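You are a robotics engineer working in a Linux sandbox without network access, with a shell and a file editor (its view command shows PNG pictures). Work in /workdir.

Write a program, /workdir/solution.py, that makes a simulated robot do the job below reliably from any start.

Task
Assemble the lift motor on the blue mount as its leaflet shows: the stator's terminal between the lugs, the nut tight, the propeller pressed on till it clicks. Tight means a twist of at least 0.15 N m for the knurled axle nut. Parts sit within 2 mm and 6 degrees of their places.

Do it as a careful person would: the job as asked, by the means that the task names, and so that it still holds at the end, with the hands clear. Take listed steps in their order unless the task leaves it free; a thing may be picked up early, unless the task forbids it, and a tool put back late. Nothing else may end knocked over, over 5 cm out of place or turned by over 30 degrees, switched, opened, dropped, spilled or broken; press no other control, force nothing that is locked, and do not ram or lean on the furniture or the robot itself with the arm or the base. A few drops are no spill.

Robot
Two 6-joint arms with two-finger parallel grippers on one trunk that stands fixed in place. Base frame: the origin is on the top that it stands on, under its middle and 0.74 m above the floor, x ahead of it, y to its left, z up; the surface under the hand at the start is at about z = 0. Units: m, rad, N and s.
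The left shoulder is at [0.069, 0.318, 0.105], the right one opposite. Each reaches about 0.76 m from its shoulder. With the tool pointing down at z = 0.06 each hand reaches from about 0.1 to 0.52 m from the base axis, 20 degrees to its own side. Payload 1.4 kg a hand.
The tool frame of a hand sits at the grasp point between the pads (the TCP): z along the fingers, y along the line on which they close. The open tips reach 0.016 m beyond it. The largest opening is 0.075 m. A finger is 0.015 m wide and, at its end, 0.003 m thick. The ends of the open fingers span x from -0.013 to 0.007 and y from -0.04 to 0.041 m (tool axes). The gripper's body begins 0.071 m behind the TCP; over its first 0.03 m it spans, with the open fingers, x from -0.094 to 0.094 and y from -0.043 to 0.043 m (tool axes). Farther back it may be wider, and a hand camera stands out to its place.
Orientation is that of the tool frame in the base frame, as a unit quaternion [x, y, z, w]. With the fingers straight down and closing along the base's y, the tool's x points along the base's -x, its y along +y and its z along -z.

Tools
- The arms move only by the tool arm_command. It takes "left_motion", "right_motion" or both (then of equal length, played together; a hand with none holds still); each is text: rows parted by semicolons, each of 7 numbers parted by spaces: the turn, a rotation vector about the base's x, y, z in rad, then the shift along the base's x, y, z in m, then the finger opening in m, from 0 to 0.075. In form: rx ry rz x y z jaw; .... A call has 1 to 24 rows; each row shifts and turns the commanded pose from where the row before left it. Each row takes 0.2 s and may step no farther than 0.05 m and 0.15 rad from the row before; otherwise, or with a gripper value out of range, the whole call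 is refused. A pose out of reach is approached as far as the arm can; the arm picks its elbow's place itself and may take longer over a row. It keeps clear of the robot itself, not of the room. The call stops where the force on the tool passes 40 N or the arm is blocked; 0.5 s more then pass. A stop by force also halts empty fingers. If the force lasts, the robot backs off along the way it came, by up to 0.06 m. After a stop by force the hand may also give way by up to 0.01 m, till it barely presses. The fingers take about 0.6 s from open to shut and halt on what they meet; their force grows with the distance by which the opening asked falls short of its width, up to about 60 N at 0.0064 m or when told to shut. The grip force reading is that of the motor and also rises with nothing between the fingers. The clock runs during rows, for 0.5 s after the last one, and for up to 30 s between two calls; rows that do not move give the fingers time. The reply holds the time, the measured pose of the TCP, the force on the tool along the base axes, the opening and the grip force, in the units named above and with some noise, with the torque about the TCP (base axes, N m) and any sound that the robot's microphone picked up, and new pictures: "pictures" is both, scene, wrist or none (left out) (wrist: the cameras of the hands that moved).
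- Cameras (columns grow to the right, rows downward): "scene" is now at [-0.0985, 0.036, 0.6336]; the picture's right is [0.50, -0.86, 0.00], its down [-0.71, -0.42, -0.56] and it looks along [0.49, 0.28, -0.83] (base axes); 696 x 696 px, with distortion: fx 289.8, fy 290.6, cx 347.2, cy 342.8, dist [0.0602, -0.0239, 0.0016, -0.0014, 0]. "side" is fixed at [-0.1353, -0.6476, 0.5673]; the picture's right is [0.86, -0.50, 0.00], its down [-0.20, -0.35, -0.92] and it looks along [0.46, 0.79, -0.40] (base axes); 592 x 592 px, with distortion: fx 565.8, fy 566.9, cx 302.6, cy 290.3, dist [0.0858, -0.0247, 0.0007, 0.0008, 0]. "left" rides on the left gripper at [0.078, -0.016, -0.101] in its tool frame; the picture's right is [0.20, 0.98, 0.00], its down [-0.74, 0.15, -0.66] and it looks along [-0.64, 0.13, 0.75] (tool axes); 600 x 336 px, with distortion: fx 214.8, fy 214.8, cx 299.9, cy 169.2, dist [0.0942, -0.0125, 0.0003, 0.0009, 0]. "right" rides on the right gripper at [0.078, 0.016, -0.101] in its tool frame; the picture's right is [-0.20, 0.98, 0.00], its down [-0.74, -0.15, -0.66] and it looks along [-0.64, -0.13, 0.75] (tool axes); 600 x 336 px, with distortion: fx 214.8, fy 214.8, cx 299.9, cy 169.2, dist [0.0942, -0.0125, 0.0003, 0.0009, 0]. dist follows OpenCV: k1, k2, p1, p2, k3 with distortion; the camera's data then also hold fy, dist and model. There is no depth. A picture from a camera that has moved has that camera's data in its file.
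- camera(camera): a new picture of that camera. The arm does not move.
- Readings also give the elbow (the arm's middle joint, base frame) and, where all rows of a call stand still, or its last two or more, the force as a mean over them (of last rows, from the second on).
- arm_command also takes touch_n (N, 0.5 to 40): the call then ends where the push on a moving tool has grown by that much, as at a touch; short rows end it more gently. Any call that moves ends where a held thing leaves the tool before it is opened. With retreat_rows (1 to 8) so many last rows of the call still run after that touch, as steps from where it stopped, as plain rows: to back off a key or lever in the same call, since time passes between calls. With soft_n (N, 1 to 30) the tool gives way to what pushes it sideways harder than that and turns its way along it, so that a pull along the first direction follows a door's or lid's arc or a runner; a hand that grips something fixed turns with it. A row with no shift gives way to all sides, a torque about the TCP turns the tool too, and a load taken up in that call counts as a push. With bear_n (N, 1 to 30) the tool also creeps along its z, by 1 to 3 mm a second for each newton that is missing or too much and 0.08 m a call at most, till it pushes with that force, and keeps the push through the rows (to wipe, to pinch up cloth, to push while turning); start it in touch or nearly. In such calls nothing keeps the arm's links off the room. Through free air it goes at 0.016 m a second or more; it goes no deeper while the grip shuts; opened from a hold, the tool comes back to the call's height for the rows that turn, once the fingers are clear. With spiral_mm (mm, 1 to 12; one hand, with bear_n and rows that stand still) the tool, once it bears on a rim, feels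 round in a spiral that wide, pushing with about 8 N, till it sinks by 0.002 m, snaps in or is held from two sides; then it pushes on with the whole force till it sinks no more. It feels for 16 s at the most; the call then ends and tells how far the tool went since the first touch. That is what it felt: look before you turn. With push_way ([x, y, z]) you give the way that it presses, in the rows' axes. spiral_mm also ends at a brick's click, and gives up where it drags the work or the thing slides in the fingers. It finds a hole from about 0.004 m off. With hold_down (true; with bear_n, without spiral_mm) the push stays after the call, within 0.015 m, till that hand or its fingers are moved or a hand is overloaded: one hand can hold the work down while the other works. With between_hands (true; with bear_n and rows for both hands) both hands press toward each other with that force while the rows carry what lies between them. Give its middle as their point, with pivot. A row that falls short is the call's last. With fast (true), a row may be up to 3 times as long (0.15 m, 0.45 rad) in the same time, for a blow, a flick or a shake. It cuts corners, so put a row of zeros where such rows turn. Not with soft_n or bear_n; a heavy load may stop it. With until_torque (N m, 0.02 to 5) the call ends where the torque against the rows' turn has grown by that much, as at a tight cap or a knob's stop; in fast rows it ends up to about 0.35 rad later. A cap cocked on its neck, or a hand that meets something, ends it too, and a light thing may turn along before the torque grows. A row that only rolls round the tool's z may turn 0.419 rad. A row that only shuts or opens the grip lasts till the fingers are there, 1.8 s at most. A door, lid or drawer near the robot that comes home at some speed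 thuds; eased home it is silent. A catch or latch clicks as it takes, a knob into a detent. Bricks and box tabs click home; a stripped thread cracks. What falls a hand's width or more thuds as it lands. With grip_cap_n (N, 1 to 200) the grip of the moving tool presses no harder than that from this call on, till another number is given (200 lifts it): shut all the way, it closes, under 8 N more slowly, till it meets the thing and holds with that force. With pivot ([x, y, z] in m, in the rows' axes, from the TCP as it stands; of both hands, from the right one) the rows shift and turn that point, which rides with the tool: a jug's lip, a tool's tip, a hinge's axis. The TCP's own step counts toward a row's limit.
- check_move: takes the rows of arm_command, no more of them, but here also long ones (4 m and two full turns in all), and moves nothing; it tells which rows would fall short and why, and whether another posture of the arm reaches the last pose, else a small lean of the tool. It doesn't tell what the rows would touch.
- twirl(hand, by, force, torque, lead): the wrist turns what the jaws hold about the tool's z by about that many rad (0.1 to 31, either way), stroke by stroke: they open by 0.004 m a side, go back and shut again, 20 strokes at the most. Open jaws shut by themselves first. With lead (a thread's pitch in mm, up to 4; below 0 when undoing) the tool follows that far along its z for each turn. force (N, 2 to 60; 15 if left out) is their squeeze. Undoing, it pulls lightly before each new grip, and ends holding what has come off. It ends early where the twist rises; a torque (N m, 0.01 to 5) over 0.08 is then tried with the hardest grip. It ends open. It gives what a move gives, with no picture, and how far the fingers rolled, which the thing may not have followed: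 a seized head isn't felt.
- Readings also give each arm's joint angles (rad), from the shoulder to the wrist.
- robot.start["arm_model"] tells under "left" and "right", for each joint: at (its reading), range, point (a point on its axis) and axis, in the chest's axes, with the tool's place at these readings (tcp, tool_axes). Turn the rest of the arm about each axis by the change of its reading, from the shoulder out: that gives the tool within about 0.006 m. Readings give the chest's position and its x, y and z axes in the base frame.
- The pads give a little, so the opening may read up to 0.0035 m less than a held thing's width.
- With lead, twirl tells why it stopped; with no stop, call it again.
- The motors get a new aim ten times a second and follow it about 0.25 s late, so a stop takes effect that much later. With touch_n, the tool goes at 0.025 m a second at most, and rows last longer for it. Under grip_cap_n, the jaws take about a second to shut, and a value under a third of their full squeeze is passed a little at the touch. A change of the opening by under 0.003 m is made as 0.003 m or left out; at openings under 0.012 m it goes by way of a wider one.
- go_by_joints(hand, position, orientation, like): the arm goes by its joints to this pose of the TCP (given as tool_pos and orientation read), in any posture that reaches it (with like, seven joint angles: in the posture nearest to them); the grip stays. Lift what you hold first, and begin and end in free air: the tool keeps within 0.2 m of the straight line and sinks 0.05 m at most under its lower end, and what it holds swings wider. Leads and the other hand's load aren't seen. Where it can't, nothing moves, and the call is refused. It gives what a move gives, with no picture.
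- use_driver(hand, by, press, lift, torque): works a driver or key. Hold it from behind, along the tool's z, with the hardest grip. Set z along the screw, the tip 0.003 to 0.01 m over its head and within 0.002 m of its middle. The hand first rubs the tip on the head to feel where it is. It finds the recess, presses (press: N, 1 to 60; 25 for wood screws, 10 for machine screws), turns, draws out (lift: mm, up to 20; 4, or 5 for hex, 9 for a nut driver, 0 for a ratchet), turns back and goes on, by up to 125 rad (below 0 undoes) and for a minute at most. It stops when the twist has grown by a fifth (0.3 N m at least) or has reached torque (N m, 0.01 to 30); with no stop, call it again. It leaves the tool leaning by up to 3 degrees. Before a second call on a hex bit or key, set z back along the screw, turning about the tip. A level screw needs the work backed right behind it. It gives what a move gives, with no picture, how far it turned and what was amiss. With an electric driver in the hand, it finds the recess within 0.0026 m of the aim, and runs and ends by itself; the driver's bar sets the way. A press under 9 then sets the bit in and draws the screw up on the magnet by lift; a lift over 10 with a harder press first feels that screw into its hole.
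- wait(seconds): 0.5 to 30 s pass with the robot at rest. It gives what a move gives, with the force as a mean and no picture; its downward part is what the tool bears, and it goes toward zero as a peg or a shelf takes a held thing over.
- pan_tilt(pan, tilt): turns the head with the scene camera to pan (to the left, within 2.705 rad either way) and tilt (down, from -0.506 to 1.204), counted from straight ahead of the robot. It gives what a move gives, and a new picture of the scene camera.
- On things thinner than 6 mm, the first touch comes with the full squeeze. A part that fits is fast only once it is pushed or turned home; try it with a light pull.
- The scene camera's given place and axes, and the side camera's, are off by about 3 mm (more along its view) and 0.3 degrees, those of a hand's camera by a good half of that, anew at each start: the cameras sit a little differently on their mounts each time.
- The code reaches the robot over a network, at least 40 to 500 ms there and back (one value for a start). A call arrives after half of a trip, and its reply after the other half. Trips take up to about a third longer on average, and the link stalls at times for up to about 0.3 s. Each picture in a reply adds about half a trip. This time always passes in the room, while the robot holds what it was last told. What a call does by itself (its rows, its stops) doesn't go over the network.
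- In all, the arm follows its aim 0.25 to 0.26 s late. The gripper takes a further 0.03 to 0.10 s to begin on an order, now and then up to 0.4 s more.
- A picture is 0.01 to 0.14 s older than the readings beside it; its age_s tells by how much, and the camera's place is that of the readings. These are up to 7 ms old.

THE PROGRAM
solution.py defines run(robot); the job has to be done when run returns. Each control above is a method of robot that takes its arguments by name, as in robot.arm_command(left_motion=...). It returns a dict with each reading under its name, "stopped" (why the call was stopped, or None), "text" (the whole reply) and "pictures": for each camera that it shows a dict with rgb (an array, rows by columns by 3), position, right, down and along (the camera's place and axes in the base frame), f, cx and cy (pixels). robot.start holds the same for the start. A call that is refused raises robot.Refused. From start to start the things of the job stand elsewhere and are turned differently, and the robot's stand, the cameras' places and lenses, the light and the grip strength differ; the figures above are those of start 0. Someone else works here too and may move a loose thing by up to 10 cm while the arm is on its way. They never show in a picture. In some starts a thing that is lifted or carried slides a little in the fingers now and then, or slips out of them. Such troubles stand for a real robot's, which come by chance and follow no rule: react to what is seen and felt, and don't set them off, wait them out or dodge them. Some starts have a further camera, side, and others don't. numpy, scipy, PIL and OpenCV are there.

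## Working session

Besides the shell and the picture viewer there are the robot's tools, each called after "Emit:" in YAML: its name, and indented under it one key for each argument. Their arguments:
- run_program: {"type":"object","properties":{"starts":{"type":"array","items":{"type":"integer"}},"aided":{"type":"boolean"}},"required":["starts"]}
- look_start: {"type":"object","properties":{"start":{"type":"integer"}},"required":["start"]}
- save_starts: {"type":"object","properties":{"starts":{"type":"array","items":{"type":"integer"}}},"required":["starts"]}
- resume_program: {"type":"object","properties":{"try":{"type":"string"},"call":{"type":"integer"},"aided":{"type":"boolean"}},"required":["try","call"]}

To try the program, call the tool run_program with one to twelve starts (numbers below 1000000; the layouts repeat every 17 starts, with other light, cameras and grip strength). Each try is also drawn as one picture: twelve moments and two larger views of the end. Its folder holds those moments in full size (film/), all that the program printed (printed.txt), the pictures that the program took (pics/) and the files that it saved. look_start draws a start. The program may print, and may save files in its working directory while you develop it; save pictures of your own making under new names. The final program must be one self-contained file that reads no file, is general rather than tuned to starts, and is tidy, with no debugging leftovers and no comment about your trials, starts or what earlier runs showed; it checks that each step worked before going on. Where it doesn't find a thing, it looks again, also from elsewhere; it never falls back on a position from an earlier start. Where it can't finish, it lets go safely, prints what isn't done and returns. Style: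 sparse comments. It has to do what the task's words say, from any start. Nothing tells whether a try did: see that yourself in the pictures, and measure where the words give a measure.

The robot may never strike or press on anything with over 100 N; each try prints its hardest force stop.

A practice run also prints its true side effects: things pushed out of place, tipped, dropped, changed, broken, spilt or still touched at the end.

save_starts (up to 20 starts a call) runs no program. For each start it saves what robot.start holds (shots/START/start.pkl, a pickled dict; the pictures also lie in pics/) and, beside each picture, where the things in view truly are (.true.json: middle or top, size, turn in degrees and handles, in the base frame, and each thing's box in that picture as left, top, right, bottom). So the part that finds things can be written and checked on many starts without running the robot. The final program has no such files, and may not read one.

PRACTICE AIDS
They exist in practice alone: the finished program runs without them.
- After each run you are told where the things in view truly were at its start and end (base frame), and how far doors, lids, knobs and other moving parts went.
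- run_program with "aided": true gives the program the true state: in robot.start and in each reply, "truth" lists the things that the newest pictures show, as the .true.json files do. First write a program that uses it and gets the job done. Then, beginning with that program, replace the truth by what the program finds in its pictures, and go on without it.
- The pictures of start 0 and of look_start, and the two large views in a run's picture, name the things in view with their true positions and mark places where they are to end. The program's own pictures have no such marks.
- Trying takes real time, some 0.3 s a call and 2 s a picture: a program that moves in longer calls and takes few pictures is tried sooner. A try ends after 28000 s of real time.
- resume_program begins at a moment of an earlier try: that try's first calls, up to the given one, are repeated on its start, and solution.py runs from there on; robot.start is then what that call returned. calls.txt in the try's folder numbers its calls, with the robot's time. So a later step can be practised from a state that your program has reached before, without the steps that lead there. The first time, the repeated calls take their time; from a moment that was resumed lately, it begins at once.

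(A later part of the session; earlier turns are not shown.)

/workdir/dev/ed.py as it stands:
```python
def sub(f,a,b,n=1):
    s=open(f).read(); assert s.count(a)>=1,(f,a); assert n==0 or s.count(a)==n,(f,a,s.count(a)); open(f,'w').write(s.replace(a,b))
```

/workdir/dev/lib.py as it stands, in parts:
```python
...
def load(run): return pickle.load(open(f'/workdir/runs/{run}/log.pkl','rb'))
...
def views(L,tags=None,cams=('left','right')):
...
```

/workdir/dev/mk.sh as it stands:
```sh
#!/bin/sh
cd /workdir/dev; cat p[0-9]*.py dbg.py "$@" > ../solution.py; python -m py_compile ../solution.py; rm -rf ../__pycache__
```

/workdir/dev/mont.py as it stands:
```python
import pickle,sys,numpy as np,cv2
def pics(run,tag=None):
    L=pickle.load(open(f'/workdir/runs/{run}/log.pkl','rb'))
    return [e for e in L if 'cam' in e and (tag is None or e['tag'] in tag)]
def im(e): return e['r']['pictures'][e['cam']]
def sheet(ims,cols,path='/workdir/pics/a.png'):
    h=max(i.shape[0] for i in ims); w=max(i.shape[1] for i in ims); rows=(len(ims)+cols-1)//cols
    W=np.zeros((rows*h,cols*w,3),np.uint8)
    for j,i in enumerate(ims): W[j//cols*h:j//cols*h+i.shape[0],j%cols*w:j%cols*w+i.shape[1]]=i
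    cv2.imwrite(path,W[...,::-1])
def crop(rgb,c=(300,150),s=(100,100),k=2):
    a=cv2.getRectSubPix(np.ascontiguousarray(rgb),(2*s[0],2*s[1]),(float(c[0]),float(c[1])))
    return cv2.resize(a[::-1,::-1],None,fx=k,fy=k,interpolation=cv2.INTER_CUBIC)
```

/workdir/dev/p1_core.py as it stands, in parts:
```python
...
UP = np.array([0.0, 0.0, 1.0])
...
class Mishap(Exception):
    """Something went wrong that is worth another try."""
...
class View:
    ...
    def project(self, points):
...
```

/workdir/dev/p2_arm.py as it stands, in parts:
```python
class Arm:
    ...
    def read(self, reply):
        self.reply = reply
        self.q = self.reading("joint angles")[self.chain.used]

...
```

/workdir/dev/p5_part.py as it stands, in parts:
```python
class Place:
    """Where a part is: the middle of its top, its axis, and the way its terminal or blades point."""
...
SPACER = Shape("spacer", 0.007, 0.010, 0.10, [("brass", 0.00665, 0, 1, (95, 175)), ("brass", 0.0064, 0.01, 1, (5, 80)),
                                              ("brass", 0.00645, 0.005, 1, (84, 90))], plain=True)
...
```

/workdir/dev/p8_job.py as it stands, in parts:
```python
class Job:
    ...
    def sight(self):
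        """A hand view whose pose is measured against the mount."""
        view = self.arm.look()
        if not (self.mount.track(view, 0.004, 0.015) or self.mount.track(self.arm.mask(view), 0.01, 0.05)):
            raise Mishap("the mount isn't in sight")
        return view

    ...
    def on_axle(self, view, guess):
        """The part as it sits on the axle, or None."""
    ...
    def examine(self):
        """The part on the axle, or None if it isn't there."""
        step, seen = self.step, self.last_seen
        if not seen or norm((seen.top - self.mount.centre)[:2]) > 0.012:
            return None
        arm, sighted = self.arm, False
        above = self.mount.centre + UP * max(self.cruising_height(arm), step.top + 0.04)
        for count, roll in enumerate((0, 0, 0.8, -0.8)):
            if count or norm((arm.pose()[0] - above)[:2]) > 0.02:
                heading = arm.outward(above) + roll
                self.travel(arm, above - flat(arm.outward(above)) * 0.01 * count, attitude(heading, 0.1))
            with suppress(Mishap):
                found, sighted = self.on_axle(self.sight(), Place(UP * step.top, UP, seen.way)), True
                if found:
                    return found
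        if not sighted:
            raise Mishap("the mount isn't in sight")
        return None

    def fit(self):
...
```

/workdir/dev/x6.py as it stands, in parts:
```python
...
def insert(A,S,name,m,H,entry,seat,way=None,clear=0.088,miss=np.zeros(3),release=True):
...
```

```bash
cd /workdir; sed -n 1,400p runs/048_start178/notes.txt | cut -c1-170 | grep -v "held\| enter\|stroke\| miss" | sed -n 1,140p
```

```text
1 mount 0.839 [368.0 52.0 0.0] 0.000
12 cal left [119, 159, 108, 81] [6.8 -29.8 18.8 -67.3 13.8 48.8 1.1 -0.3 -1.0 -10.9 -1.2 -0.5] [-1.8 0.1 2.5]
21 cal right [129, 131, 125, 125] [-13.6 4.3 8.8 4.5 -21.4 11.9 -0.7 0.1 -1.2 0.3 2.5 0.0] [-1.8 0.3 -1.8]
21 == bearing 0
24 inspect 0.832 0.904 [299.8 -106.4 22.2] None 
24 plan right 1.000 0.250 0.000 0.000
27 measure 1.000 [300.9 -104.5 20.5] [-0.4 0.5] None 
29 measure 1.000 [300.7 -102.9 20.2] [-0.5 0.6] None 
30 grip 0.021
37  foot 126 [1.0 1.1 88.1] [0.4 1.3] 
39  foot 108 [-1.5 0.2 75.3] [1.7 4.1] 
41  foot 112 [-0.2 1.4 76.3] [-9.3 -2.6] 
43  foot 105 [-1.2 -1.5 72.9] [-8.0 12.0] 
45  foot 107 [1.4 1.5 73.0] [-24.9 -2.6] 
47  foot 108 [1.5 1.6 72.7] [-23.9 -0.6] 
49  foot 107 [0.1 -0.1 72.6] [-20.4 4.9] 
51  foot 110 [0.0 -0.2 73.9] [-21.4 3.5] 
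55  foot 100 [1.0 1.0 65.0] [-21.7 9.2] 
56  lower [1.9 0.1 47.0] [3.1 5.0 1.2]
60 axle 1.000 [0.2 -0.2 42.9] None 
60 axle 1.000 [0.2 -0.2 43.1] None 
60 axle 0.111 [0.0 -0.0 59.3] None 
60 == spacer 0
63 inspect 0.827 0.808 [311.9 -158.4 23.3] None 
63 plan right 1.000 0.250 0.000 0.000
66 measure 1.000 [314.1 -157.0 22.3] [-0.1 -0.5] None 
68 measure 0.962 [312.6 -157.4 24.2] [-0.1 -0.5] None 
70 measure 0.962 [312.4 -157.6 25.0] [-0.0 -0.6] None 
72 measure 1.000 [313.3 -157.0 24.1] [-0.0 -0.5] None 
73 grip 0.012
78 MISHAP it slipped out of the fingers
78 == spacer 1
83 new 0.332 [358.0 -136.0 22.0]
89 lies 0.797 [354.0 -136.0 6.0] 0.000 0.000 
91 inspect 1 0.962 [356.2 -137.1 8.9] None 
91 plan right 1.528 0.250 -0.600 0.200
94 measure 0.885 [354.0 -136.4 13.5] [-0.3 -0.1] None 
96 measure 0.885 [351.0 -134.9 16.4] [-0.3 -0.1] None 
98 measure 0.923 [350.2 -134.3 17.1] [-0.2 -0.2] None 
100 measure 0.923 [350.6 -134.4 16.6] [-0.1 -0.1] None 
102 measure 0.808 [351.7 -135.0 15.8] [-0.1 -0.3] None 
103 grip 0.012
110  foot 135 [1.0 -0.7 86.1] [12.3 1.2] 
112  foot 129 [0.5 -1.0 76.9] [4.5 -3.3] 
114  foot 122 [0.4 1.2 77.1] [6.0 -12.5] 
116  foot 126 [-0.8 -0.2 77.0] [12.5 -5.7] 
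118  foot 128 [-0.6 -0.3 77.0] [8.0 -6.3] 
120  foot 124 [0.1 0.4 77.2] [7.2 -7.5] 
123  foot 110 [-0.4 -0.4 57.6] [31.0 24.5] 
124  lower [-0.8 0.4 46.0] [5.7 5.0 1.3]
128 axle 0.333 [-0.0 0.0 53.4] None 
128 axle 0.450 [-0.0 -0.0 58.1] None 
128 axle 0.143 [-0.0 -0.0 69.3] None 
128 plan left 0.769 0.030 -0.200 1.200
132 axle 0.450 [-0.0 0.0 54.5] None 
132 axle 0.136 [-0.0 0.0 64.8] None 
132 axle 0.095 [-0.0 0.0 74.9] None 
134 axle 0.381 [-0.0 0.0 52.4] None 
134 axle 0.300 [-0.0 -0.0 60.9] None 
134 axle 0.000 [0.0 0.0 72.5] None 
136 axle 0.350 [0.0 0.0 51.6] None 
136 axle 0.550 [-0.0 -0.0 58.7] None 
136 axle 0.000 [0.0 0.0 70.4] None 
138 axle 0.450 [0.0 0.1 54.6] None 
138 axle 0.250 [-0.0 0.0 62.4] None 
138 axle 0.000 [0.0 0.0 76.4] None 
140 axle 0.524 [-0.0 -0.0 52.2] None 
140 axle 0.350 [-0.0 -0.0 59.1] None 
140 axle 0.000 [0.0 0.0 72.6] None 
142 axle 0.550 [-0.0 -0.0 52.3] None 
142 axle 0.550 [-0.0 0.0 58.6] None 
142 axle 0.000 [0.0 0.0 70.1] None 
143 grip 0.013
149  foot 155 [3.2 -2.7 86.0] [-15.2 -1.9] 
151  foot 150 [-1.3 1.0 77.5] [6.6 -12.9] 
153  foot 148 [-0.3 0.2 77.4] [-0.4 -11.0] 
155  foot 148 [-0.2 0.3 77.4] [-1.1 -11.4] 
159  foot 143 [-0.2 -0.1 57.6] [38.7 -33.2] 
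160  lower [-0.6 0.1 44.5] [3.9 -3.1 -0.1]
164 axle 0.650 [0.0 -0.0 54.3] None 
164 axle 0.500 [-0.0 -0.0 55.9] None 
164 axle 0.182 [-0.0 -0.0 68.6] None 
164 == bearing 0
168 inspect 0.837 0.942 [357.0 -89.7 21.8] None 
168 plan right 1.000 0.250 0.000 0.000
171 measure 1.000 [359.6 -89.5 20.2] [0.4 0.3] None 
173 measure 1.000 [359.9 -89.2 20.2] [0.5 -0.0] None 
175 measure 1.000 [360.2 -89.4 20.5] [-0.2 0.2] None 
176 grip 0.021
183  foot 123 [-2.7 2.8 82.7] [5.7 0.1] 
185  foot 110 [-1.2 2.9 75.9] [-4.2 2.1] 
187  foot 111 [0.3 0.6 75.1] [-14.4 12.9] 
192  foot 101 [-0.6 -0.8 68.3] [-1.6 31.9] 
194  foot 119 [0.8 0.0 80.3] [-20.3 8.1] 
197  foot 102 [0.3 -0.3 59.5] [7.0 43.9] 
198  lower [0.4 1.0 57.0] [3.4 4.8 1.6]
199  lower [0.7 0.4 52.6] [3.2 4.9 1.9]
203 axle 0.868 [0.1 -0.1 60.0] None 
203 axle 0.892 [0.1 -0.2 60.3] None 
203 axle 0.024 [-0.0 -0.0 76.6] None 
203 == stator 0
208 inspect 0.644 0.840 [399.7 -158.0 25.7] [-967.8 -251.5 0.2] 
208 plan right 0.824 0.150 -0.141 -0.852
211 measure 0.802 [400.4 -157.9 26.6] [0.7 -0.1] [-965.9 -258.8 0.6] 
213 measure 0.792 [400.5 -158.0 26.7] [2.2 -0.0] [-966.1 -258.3 2.1] 
214 grip 0.049
219  foot 103 [0.4 5.0 82.2] [-46.8 -55.7] 
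220  foot 105 [0.7 5.2 82.2] [-50.8 -54.8] 
222  foot 96 [1.9 0.5 81.7] [-60.1 -37.4] 
224  foot 98 [-0.9 -1.6 81.9] [-44.9 -37.1] 
226  foot 107 [0.3 0.1 39.6] [-1.7 -1.4] 
228  foot 99 [-0.3 -0.3 30.9] [6.4 12.9] 
232 axle 0.903 [0.0 -0.1 52.8] [-1000.0 -5.0 -0.1] 
232 axle 0.913 [-0.0 -0.1 52.9] [-1000.0 -5.0 0.1] 
232 axle 0.038 [0.0 0.0 72.0] [-999.4 35.0 0.1] 
232 == bell 0
235 inspect 0.905 0.990 [213.2 -0.3 22.7] None 
235 plan right 1.000 0.250 0.000 0.000
238 measure 0.917 [215.2 -0.1 24.1] [10.0 4.9] None 
240 measure 0.792 [214.0 -0.3 25.0] [4.8 1.6] None 
242 measure 0.802 [213.8 -0.2 25.1] [12.4 1.6] None 
243 grip 0.057
248  foot 87 [1.9 -3.3 86.4] [-18.1 -24.7] 
249  foot 90 [1.7 -3.3 86.3] [-36.7 -40.1] 
251  foot 94 [0.7 -1.3 86.7] [-29.9 -56.2] 
253  foot 98 [3.0 -1.4 63.6] [-16.5 -22.4] 
255  foot 97 [2.1 1.9 66.9] [-10.5 -44.4] 
257  foot 95 [-1.1 0.2 66.6] [4.0 -43.3] 
259  foot 99 [-0.8 0.6 67.1] [-0.8 -49.2] 
261  foot 97 [3.0 3.8 63.5] [-11.1 -61.0] 
263  foot 96 [1.1 0.6 63.4] [-4.4 -48.6] 
265  foot 95 [0.5 -0.1 48.2] [15.0 -25.0] 
266  lower [0.8 0.2 35.6] [4.4 4.6 0.1]
270 axle 0.554 [0.2 -0.1 63.5] None 
270 axle 0.565 [0.2 -0.1 64.1] None 
270 axle 0.073 [0.1 0.0 89.4] None 
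270 == nut 0
294 inspect 0.643 0.691 [490.7 -150.6 24.7] None 
298 tri 3 [492.2 -149.8 22.4]
298 plan right 2.222 0.250 -0.400 0.000
```

View /workdir/runs/048_start178/film.png

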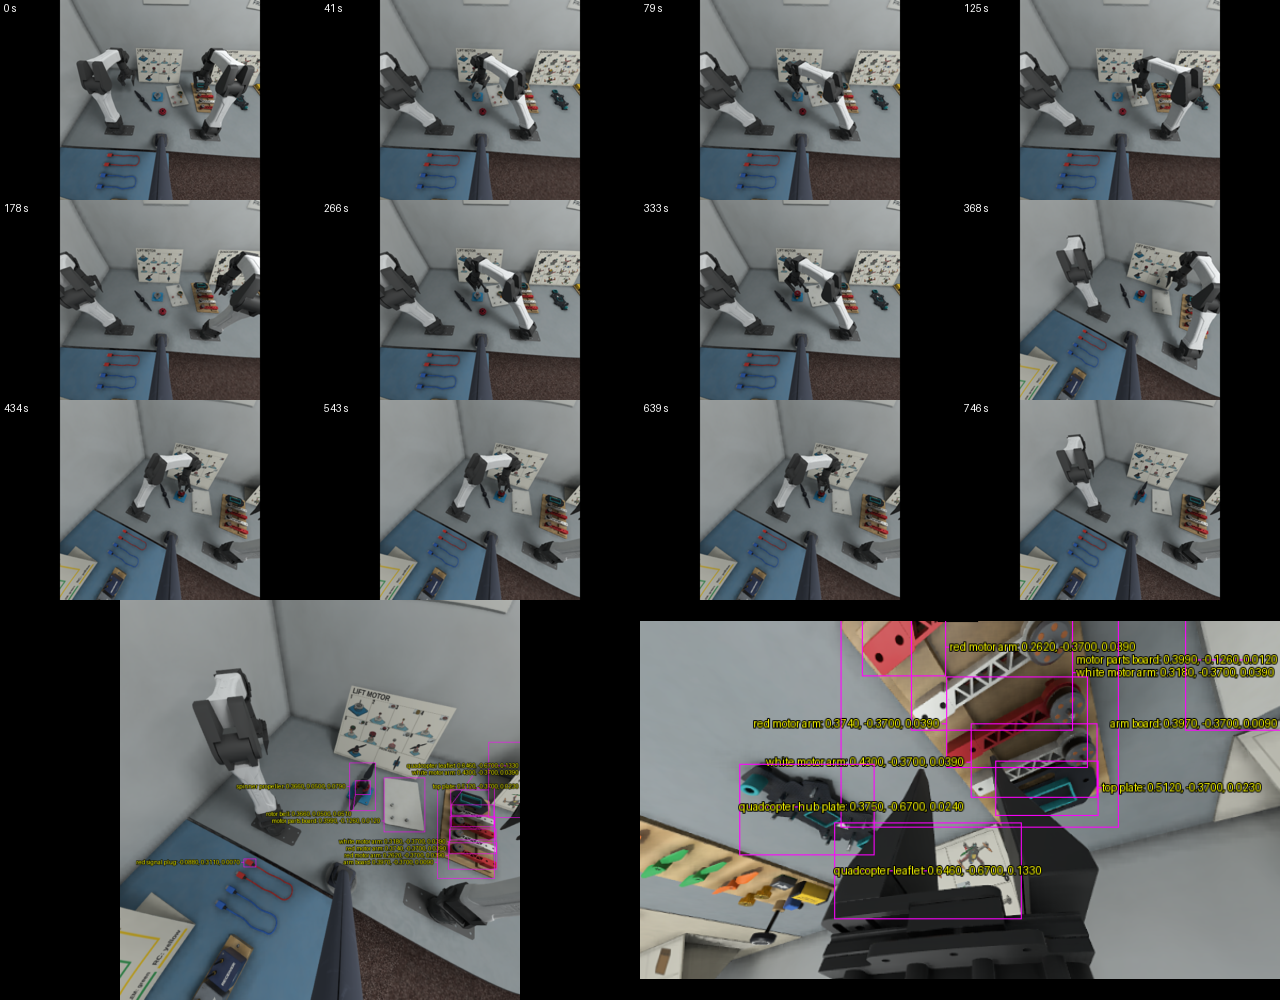

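```bash
cd /workdir/dev; cat > /tmp/a1.py <<'E'
import sys; sys.path.insert(0,'/workdir/dev')
from lib import *
L=load('048_start178')
arms,V=views(L[:240])
V=[v for v in V if v.i in (60,128,164,203,232)]
c=np.r_[L[100]['mount'][0][:2],0.05]
sheet([crop(v.rgb,v.project(c),(60,60),3) for v in V],3) 
E
python /tmp/a1.py; cd ..; grep -n "" runs/048_start179/notes.txt | cut -d: -f2- | awk '$1>=385' | cut -c1-170 | grep -v "held\|stroke\| miss\| axle 0\| twist"; grep -B3 -A3 '!' runs/048_start169/notes.txt | cut -c1-250 | head -30
```

```text
386 measure 0.676 [278.6 322.6 43.1] [1.5 2.5] [962.6 271.0 -2.1] 
387 grip 0.037
392  foot 75 [-2.2 -2.1 96.8] [43.8 71.3] 
394  foot 68 [0.1 0.5 85.8] [1.3 1.3] 
396  foot 68 [1.5 0.4 85.3] [-2.2 3.8] 
398  foot 69 [1.3 -0.1 85.3] [-5.4 2.2] 
399  enter [0.5 -0.5 3.3] [-2.3 1.3 6.7]
400  enter [0.9 -0.7 2.9] [-1.4 1.5 8.6]
401  foot 73 [0.8 -0.2 82.9] [36.0 -3.0] 
403  foot 68 [0.6 -0.3 84.5] [-0.4 3.7] 
404  enter [0.0 -1.4 3.0] [-1.3 0.0 6.3]
405  enter [-0.2 -1.7 2.3] [-2.4 1.0 7.4]
406  foot 73 [0.1 -1.1 82.4] [41.0 3.4] 
408  foot 69 [0.6 -1.1 84.3] [0.4 10.4] 
410  foot 70 [0.7 -1.1 84.4] [2.8 6.2] 
412  foot 70 [-0.3 1.3 84.2] [4.1 -7.3] 
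414  foot 71 [-0.4 -0.1 83.9] [2.1 3.5] 
416  foot 69 [0.7 -0.3 84.0] [-1.9 3.7] 
417  enter [0.4 -0.6 2.8] [-2.0 1.1 5.0]
418  enter [-0.1 -0.9 2.4] [-1.6 -0.1 6.8]
419  foot 73 [0.5 -0.8 82.2] [39.6 1.8] 
421  foot 68 [1.6 -0.4 83.9] [-0.5 1.1] 
423  foot 67 [1.6 -0.4 83.9] [-1.5 -0.6] 
425  foot 70 [0.6 -0.2 84.1] [2.3 -1.5] 
426  enter [-0.3 -1.2 2.9] [-2.6 1.1 5.7]
427  enter [-0.0 -1.7 2.6] [-2.5 1.0 7.1]
428  foot 73 [0.3 -1.0 82.4] [46.4 -2.4] 
430  foot 71 [-0.7 -0.2 82.8] [3.6 4.2] 
432  foot 71 [-0.7 -0.5 83.0] [5.1 4.5] 
434  foot 70 [-0.5 -0.6 83.1] [5.4 3.1] 
436  foot 70 [-0.6 -0.8 83.3] [4.2 4.3] 
438  foot 71 [-0.5 -0.7 83.3] [2.0 5.2] 
440  foot 71 [-0.3 -0.5 83.2] [3.5 6.4] 
441  enter [-0.4 -1.3 3.0] [-1.7 1.1 6.2]
442  enter [0.0 -1.4 3.0] [-2.0 1.5 7.7]
443  foot 74 [-0.0 -1.2 82.7] [45.3 3.3] 
444 MISHAP it doesn't go onto the axle
444 == propeller 1
448  foot 69 [-0.1 0.6 94.6] [6.0 -0.9] 
450  foot 70 [0.1 0.2 85.5] [2.9 -0.1] 
451  enter [-0.4 -0.3 3.8] [-2.2 0.9 6.5]
452  enter [-0.1 -0.1 3.7] [-1.7 1.1 8.3]
453  foot 74 [-0.2 -0.2 83.5] [47.5 -4.2] 
455  foot 69 [3.1 2.3 82.6] [37.6 3.9] 
457  foot 70 [1.0 1.3 82.9] [47.4 6.5] 
459  foot 67 [1.1 0.3 83.7] [3.3 1.4] 
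460  enter [-0.1 -0.5 -2.8] [-0.7 -0.4 0.3]
461  enter [-0.8 -0.3 -7.1] [-0.8 0.3 0.1]
462  foot 74 [-0.6 0.6 71.6] [59.4 -9.2] 
463  lower [-1.3 -1.2 62.1] [1.7 -0.2 1.6]
464  press [-2.5 -1.3 59.4] [0.8 0.8 13.9] {'one'}
465  press [-2.6 -2.0 58.2] [0.1 0.7 21.5] {'snap', 'one'}
58  miss [0.4 -0.5 -0.3]
59 grip 0.013
60  held 0.615 [0.6 0.5 8.3] [-37.1 7.0] 0.846 [0.4 0.6 8.7] 
   ! 61 arm_command ["left hand out of reach, approached as far as the arm can: row 3 (row 3: the arm would meet the robot's body; short by 0.003 m and 0.0 rad)"]
65  held 0.769 [0.3 0.5 8.3] [-37.0 6.9] 0.846 [0.6 0.6 7.9] 
65  foot 147 [3.9 -2.5 88.2] [-6.5 -15.3] 
67  held 0.615 [0.4 0.6 8.3] [-37.0 6.4] 0.846 [0.4 0.6 8.1] 
--
356 axle 0.214 [0.0 0.0 89.7] None 
356 axle 0.143 [-0.0 -0.0 97.3] None 
356  miss [0.5 1.1 0.4]
   ! 358 arm_command ['stopped in row 8 (left hand): the torque grew by the amount asked; the commanded pose is now the measured one']
358 stroke [-0.0 -0.0 78.8] 0.717 0.020 [-0.9 0.2 -0.6] False
359  twist 0.340 -0.048
360  twist 0.330 -0.052
--
400  foot 71 [-0.4 0.3 70.5] [68.6 32.7] 
401  lower [-1.4 -0.2 62.1] [2.0 1.5 2.6]
402  press [-0.9 -0.6 60.3] [0.1 0.2 14.6] {'one'}
   ! 403 arm_command ['heard: snap']
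403  press [-1.1 -0.5 58.4] [-1.3 -0.4 20.8] {'snap', 'one'}
407 axle 0.310 [-0.0 0.0 98.8] [-999.9 13.9 0.9] 
407 axle 0.241 [0.0 -0.1 100.7] [-999.9 10.6 -0.6] 
```

View /workdir/pics/a.png

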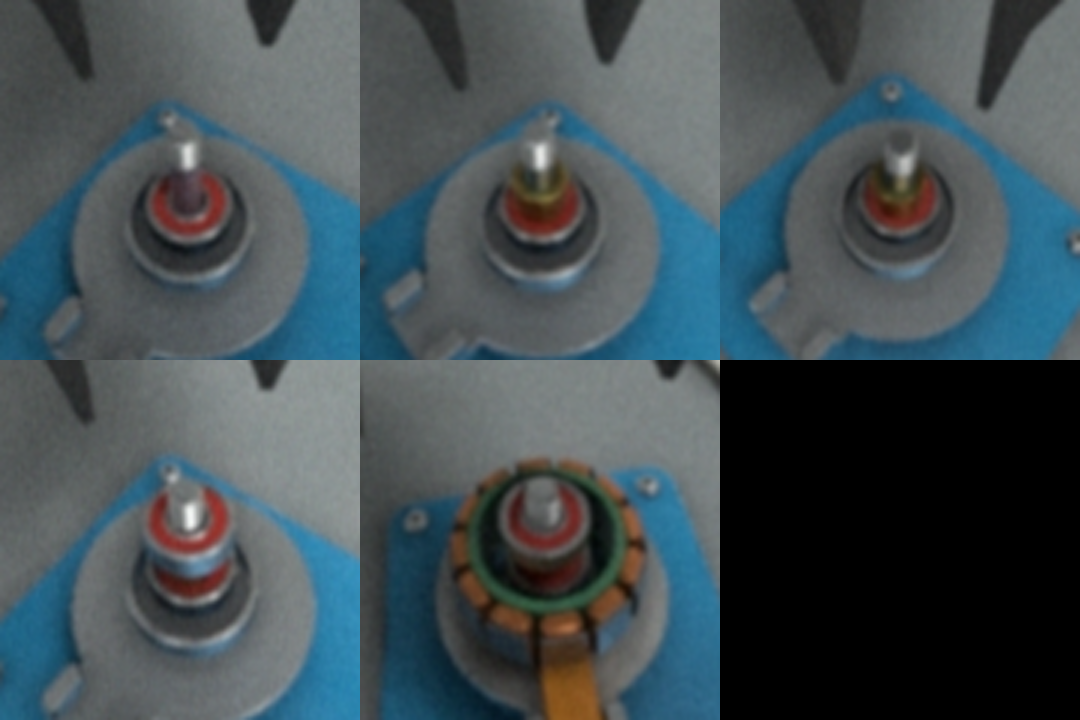

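```bash
cd /workdir; cat > /tmp/k15.py <<'E'
import glob,sys
for run in sys.argv[1:]:
  for d in sorted(glob.glob(f'/workdir/runs/{run}_*')):
    try: N=open(d+'/notes.txt').read().split('\n')
    except: continue
    step=''
    for i,l in enumerate(N):
        w=l.split()
        if len(w)>2 and w[1]=='==': step=w[2]
        if len(w)>1 and w[1]=='plan' and N[i-1].split()[1]=='axle':
            print(d[-12:],step,[' '.join(x.split()[0:6:1][:1]+[x.split()[2],x.split()[5]]+x.split()[-5:][2:3]) for x in N[i-3:i]])
E
python /tmp/k15.py 027 031 033 034 038 039 045 048; python - <<'E'
import glob,numpy as np
rows=[]
for d in sorted(glob.glob('/workdir/runs/0[34]*_*')):
    try: N=open(d+'/notes.txt').read().split('\n')
    except: continue
    step=''
    for i,l in enumerate(N):
        w=l.split()
        if len(w)>2 and w[1]=='==':
            if step=='spacer' and w[2]=='bearing' and N[i-1].split()[1]=='axle':
                rows.append([float(x.split()[k].strip(']')) for x in N[i-3:i] for k in (2,5)])
            step=w[2]
rows=np.array(rows); print(len(rows)); np.set_printoptions(precision=2,suppress=True,linewidth=150)
print(np.percentile(rows,[0,5,25,50,75,95,100],axis=0))
print(rows[np.argsort(rows[:,0]-rows[:,2])][:15])
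E
```

```text
033_start115 propeller ['417 0.500 98.6] z59-99', '417 0.450 99.1] z59-99', '417 0.125 115.8] z59-99']
038_start143 spacer ['90 0.650 56.4] z42-52', '90 0.500 57.4] z42-52', '90 0.300 69.5] z42-52']
048_start178 spacer ['128 0.333 53.4] 0.0', '128 0.450 58.1] -0.0', '128 0.143 69.3] -0.0']
84
[[ 0.4  50.5   0.14 53.1   0.   67.6 ]
 [ 0.45 51.22  0.2  53.81  0.05 67.72]
 [ 0.55 52.1   0.3  56.3   0.16 68.4 ]
 [ 0.65 52.5   0.35 57.3   0.2  68.95]
 [ 0.71 52.9   0.41 57.9   0.25 69.5 ]
 [ 0.8  53.57  0.55 59.1   0.3  70.  ]
 [ 0.9  54.3   0.7  61.8   0.3  70.2 ]]
[[ 0.55 53.6   0.55 55.8   0.3  70.1 ]
 [ 0.4  52.9   0.4  58.1   0.25 68.4 ]
 [ 0.45 52.5   0.45 57.8   0.18 68.8 ]
 [ 0.62 52.6   0.57 53.1   0.15 69.7 ]
 [ 0.45 52.    0.4  56.3   0.25 68.1 ]
 [ 0.45 52.7   0.4  57.    0.25 70.2 ]
 [ 0.75 53.1   0.7  53.4   0.23 68.5 ]
 [ 0.65 53.1   0.6  53.5   0.19 67.6 ]
 [ 0.5  52.6   0.4  57.6   0.3  70.  ]
 [ 0.5  52.9   0.4  55.    0.   69.7 ]
 [ 0.5  52.4   0.4  55.5   0.25 68.8 ]
 [ 0.6  51.4   0.5  56.1   0.24 69.5 ]
 [ 0.5  52.4   0.4  56.    0.25 69.4 ]
 [ 0.5  51.8   0.38 57.3   0.1  69.4 ]
 [ 0.5  52.1   0.38 58.7   0.1  68.4 ]]
```

```bash
cd /workdir/dev; python - <<'E'
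from ed import sub
sub('p8_job.py','''        arm, sighted = self.arm, False
''','''        arm, found, sighted = self.arm, None, False
''')
sub('p8_job.py','''                found, sighted = self.on_axle(self.sight(), Place(UP * step.top, UP, seen.way)), True
                if found:
                    return found
        if not sighted:
            raise Mishap("the mount isn't in sight")
        return None
''','''                found, sighted = self.on_axle(self.sight(), Place(UP * step.top, UP, seen.way)) or found, True
            # The spacer's plain outline can seem too high from one side.
            if found and (step.shape is not SPACER or found.top[2] < step.top + 0.003):
                break
        if not sighted:
            raise Mishap("the mount isn't in sight")
        return found
''')
E
./mk.sh
```

```text
(no output)
```

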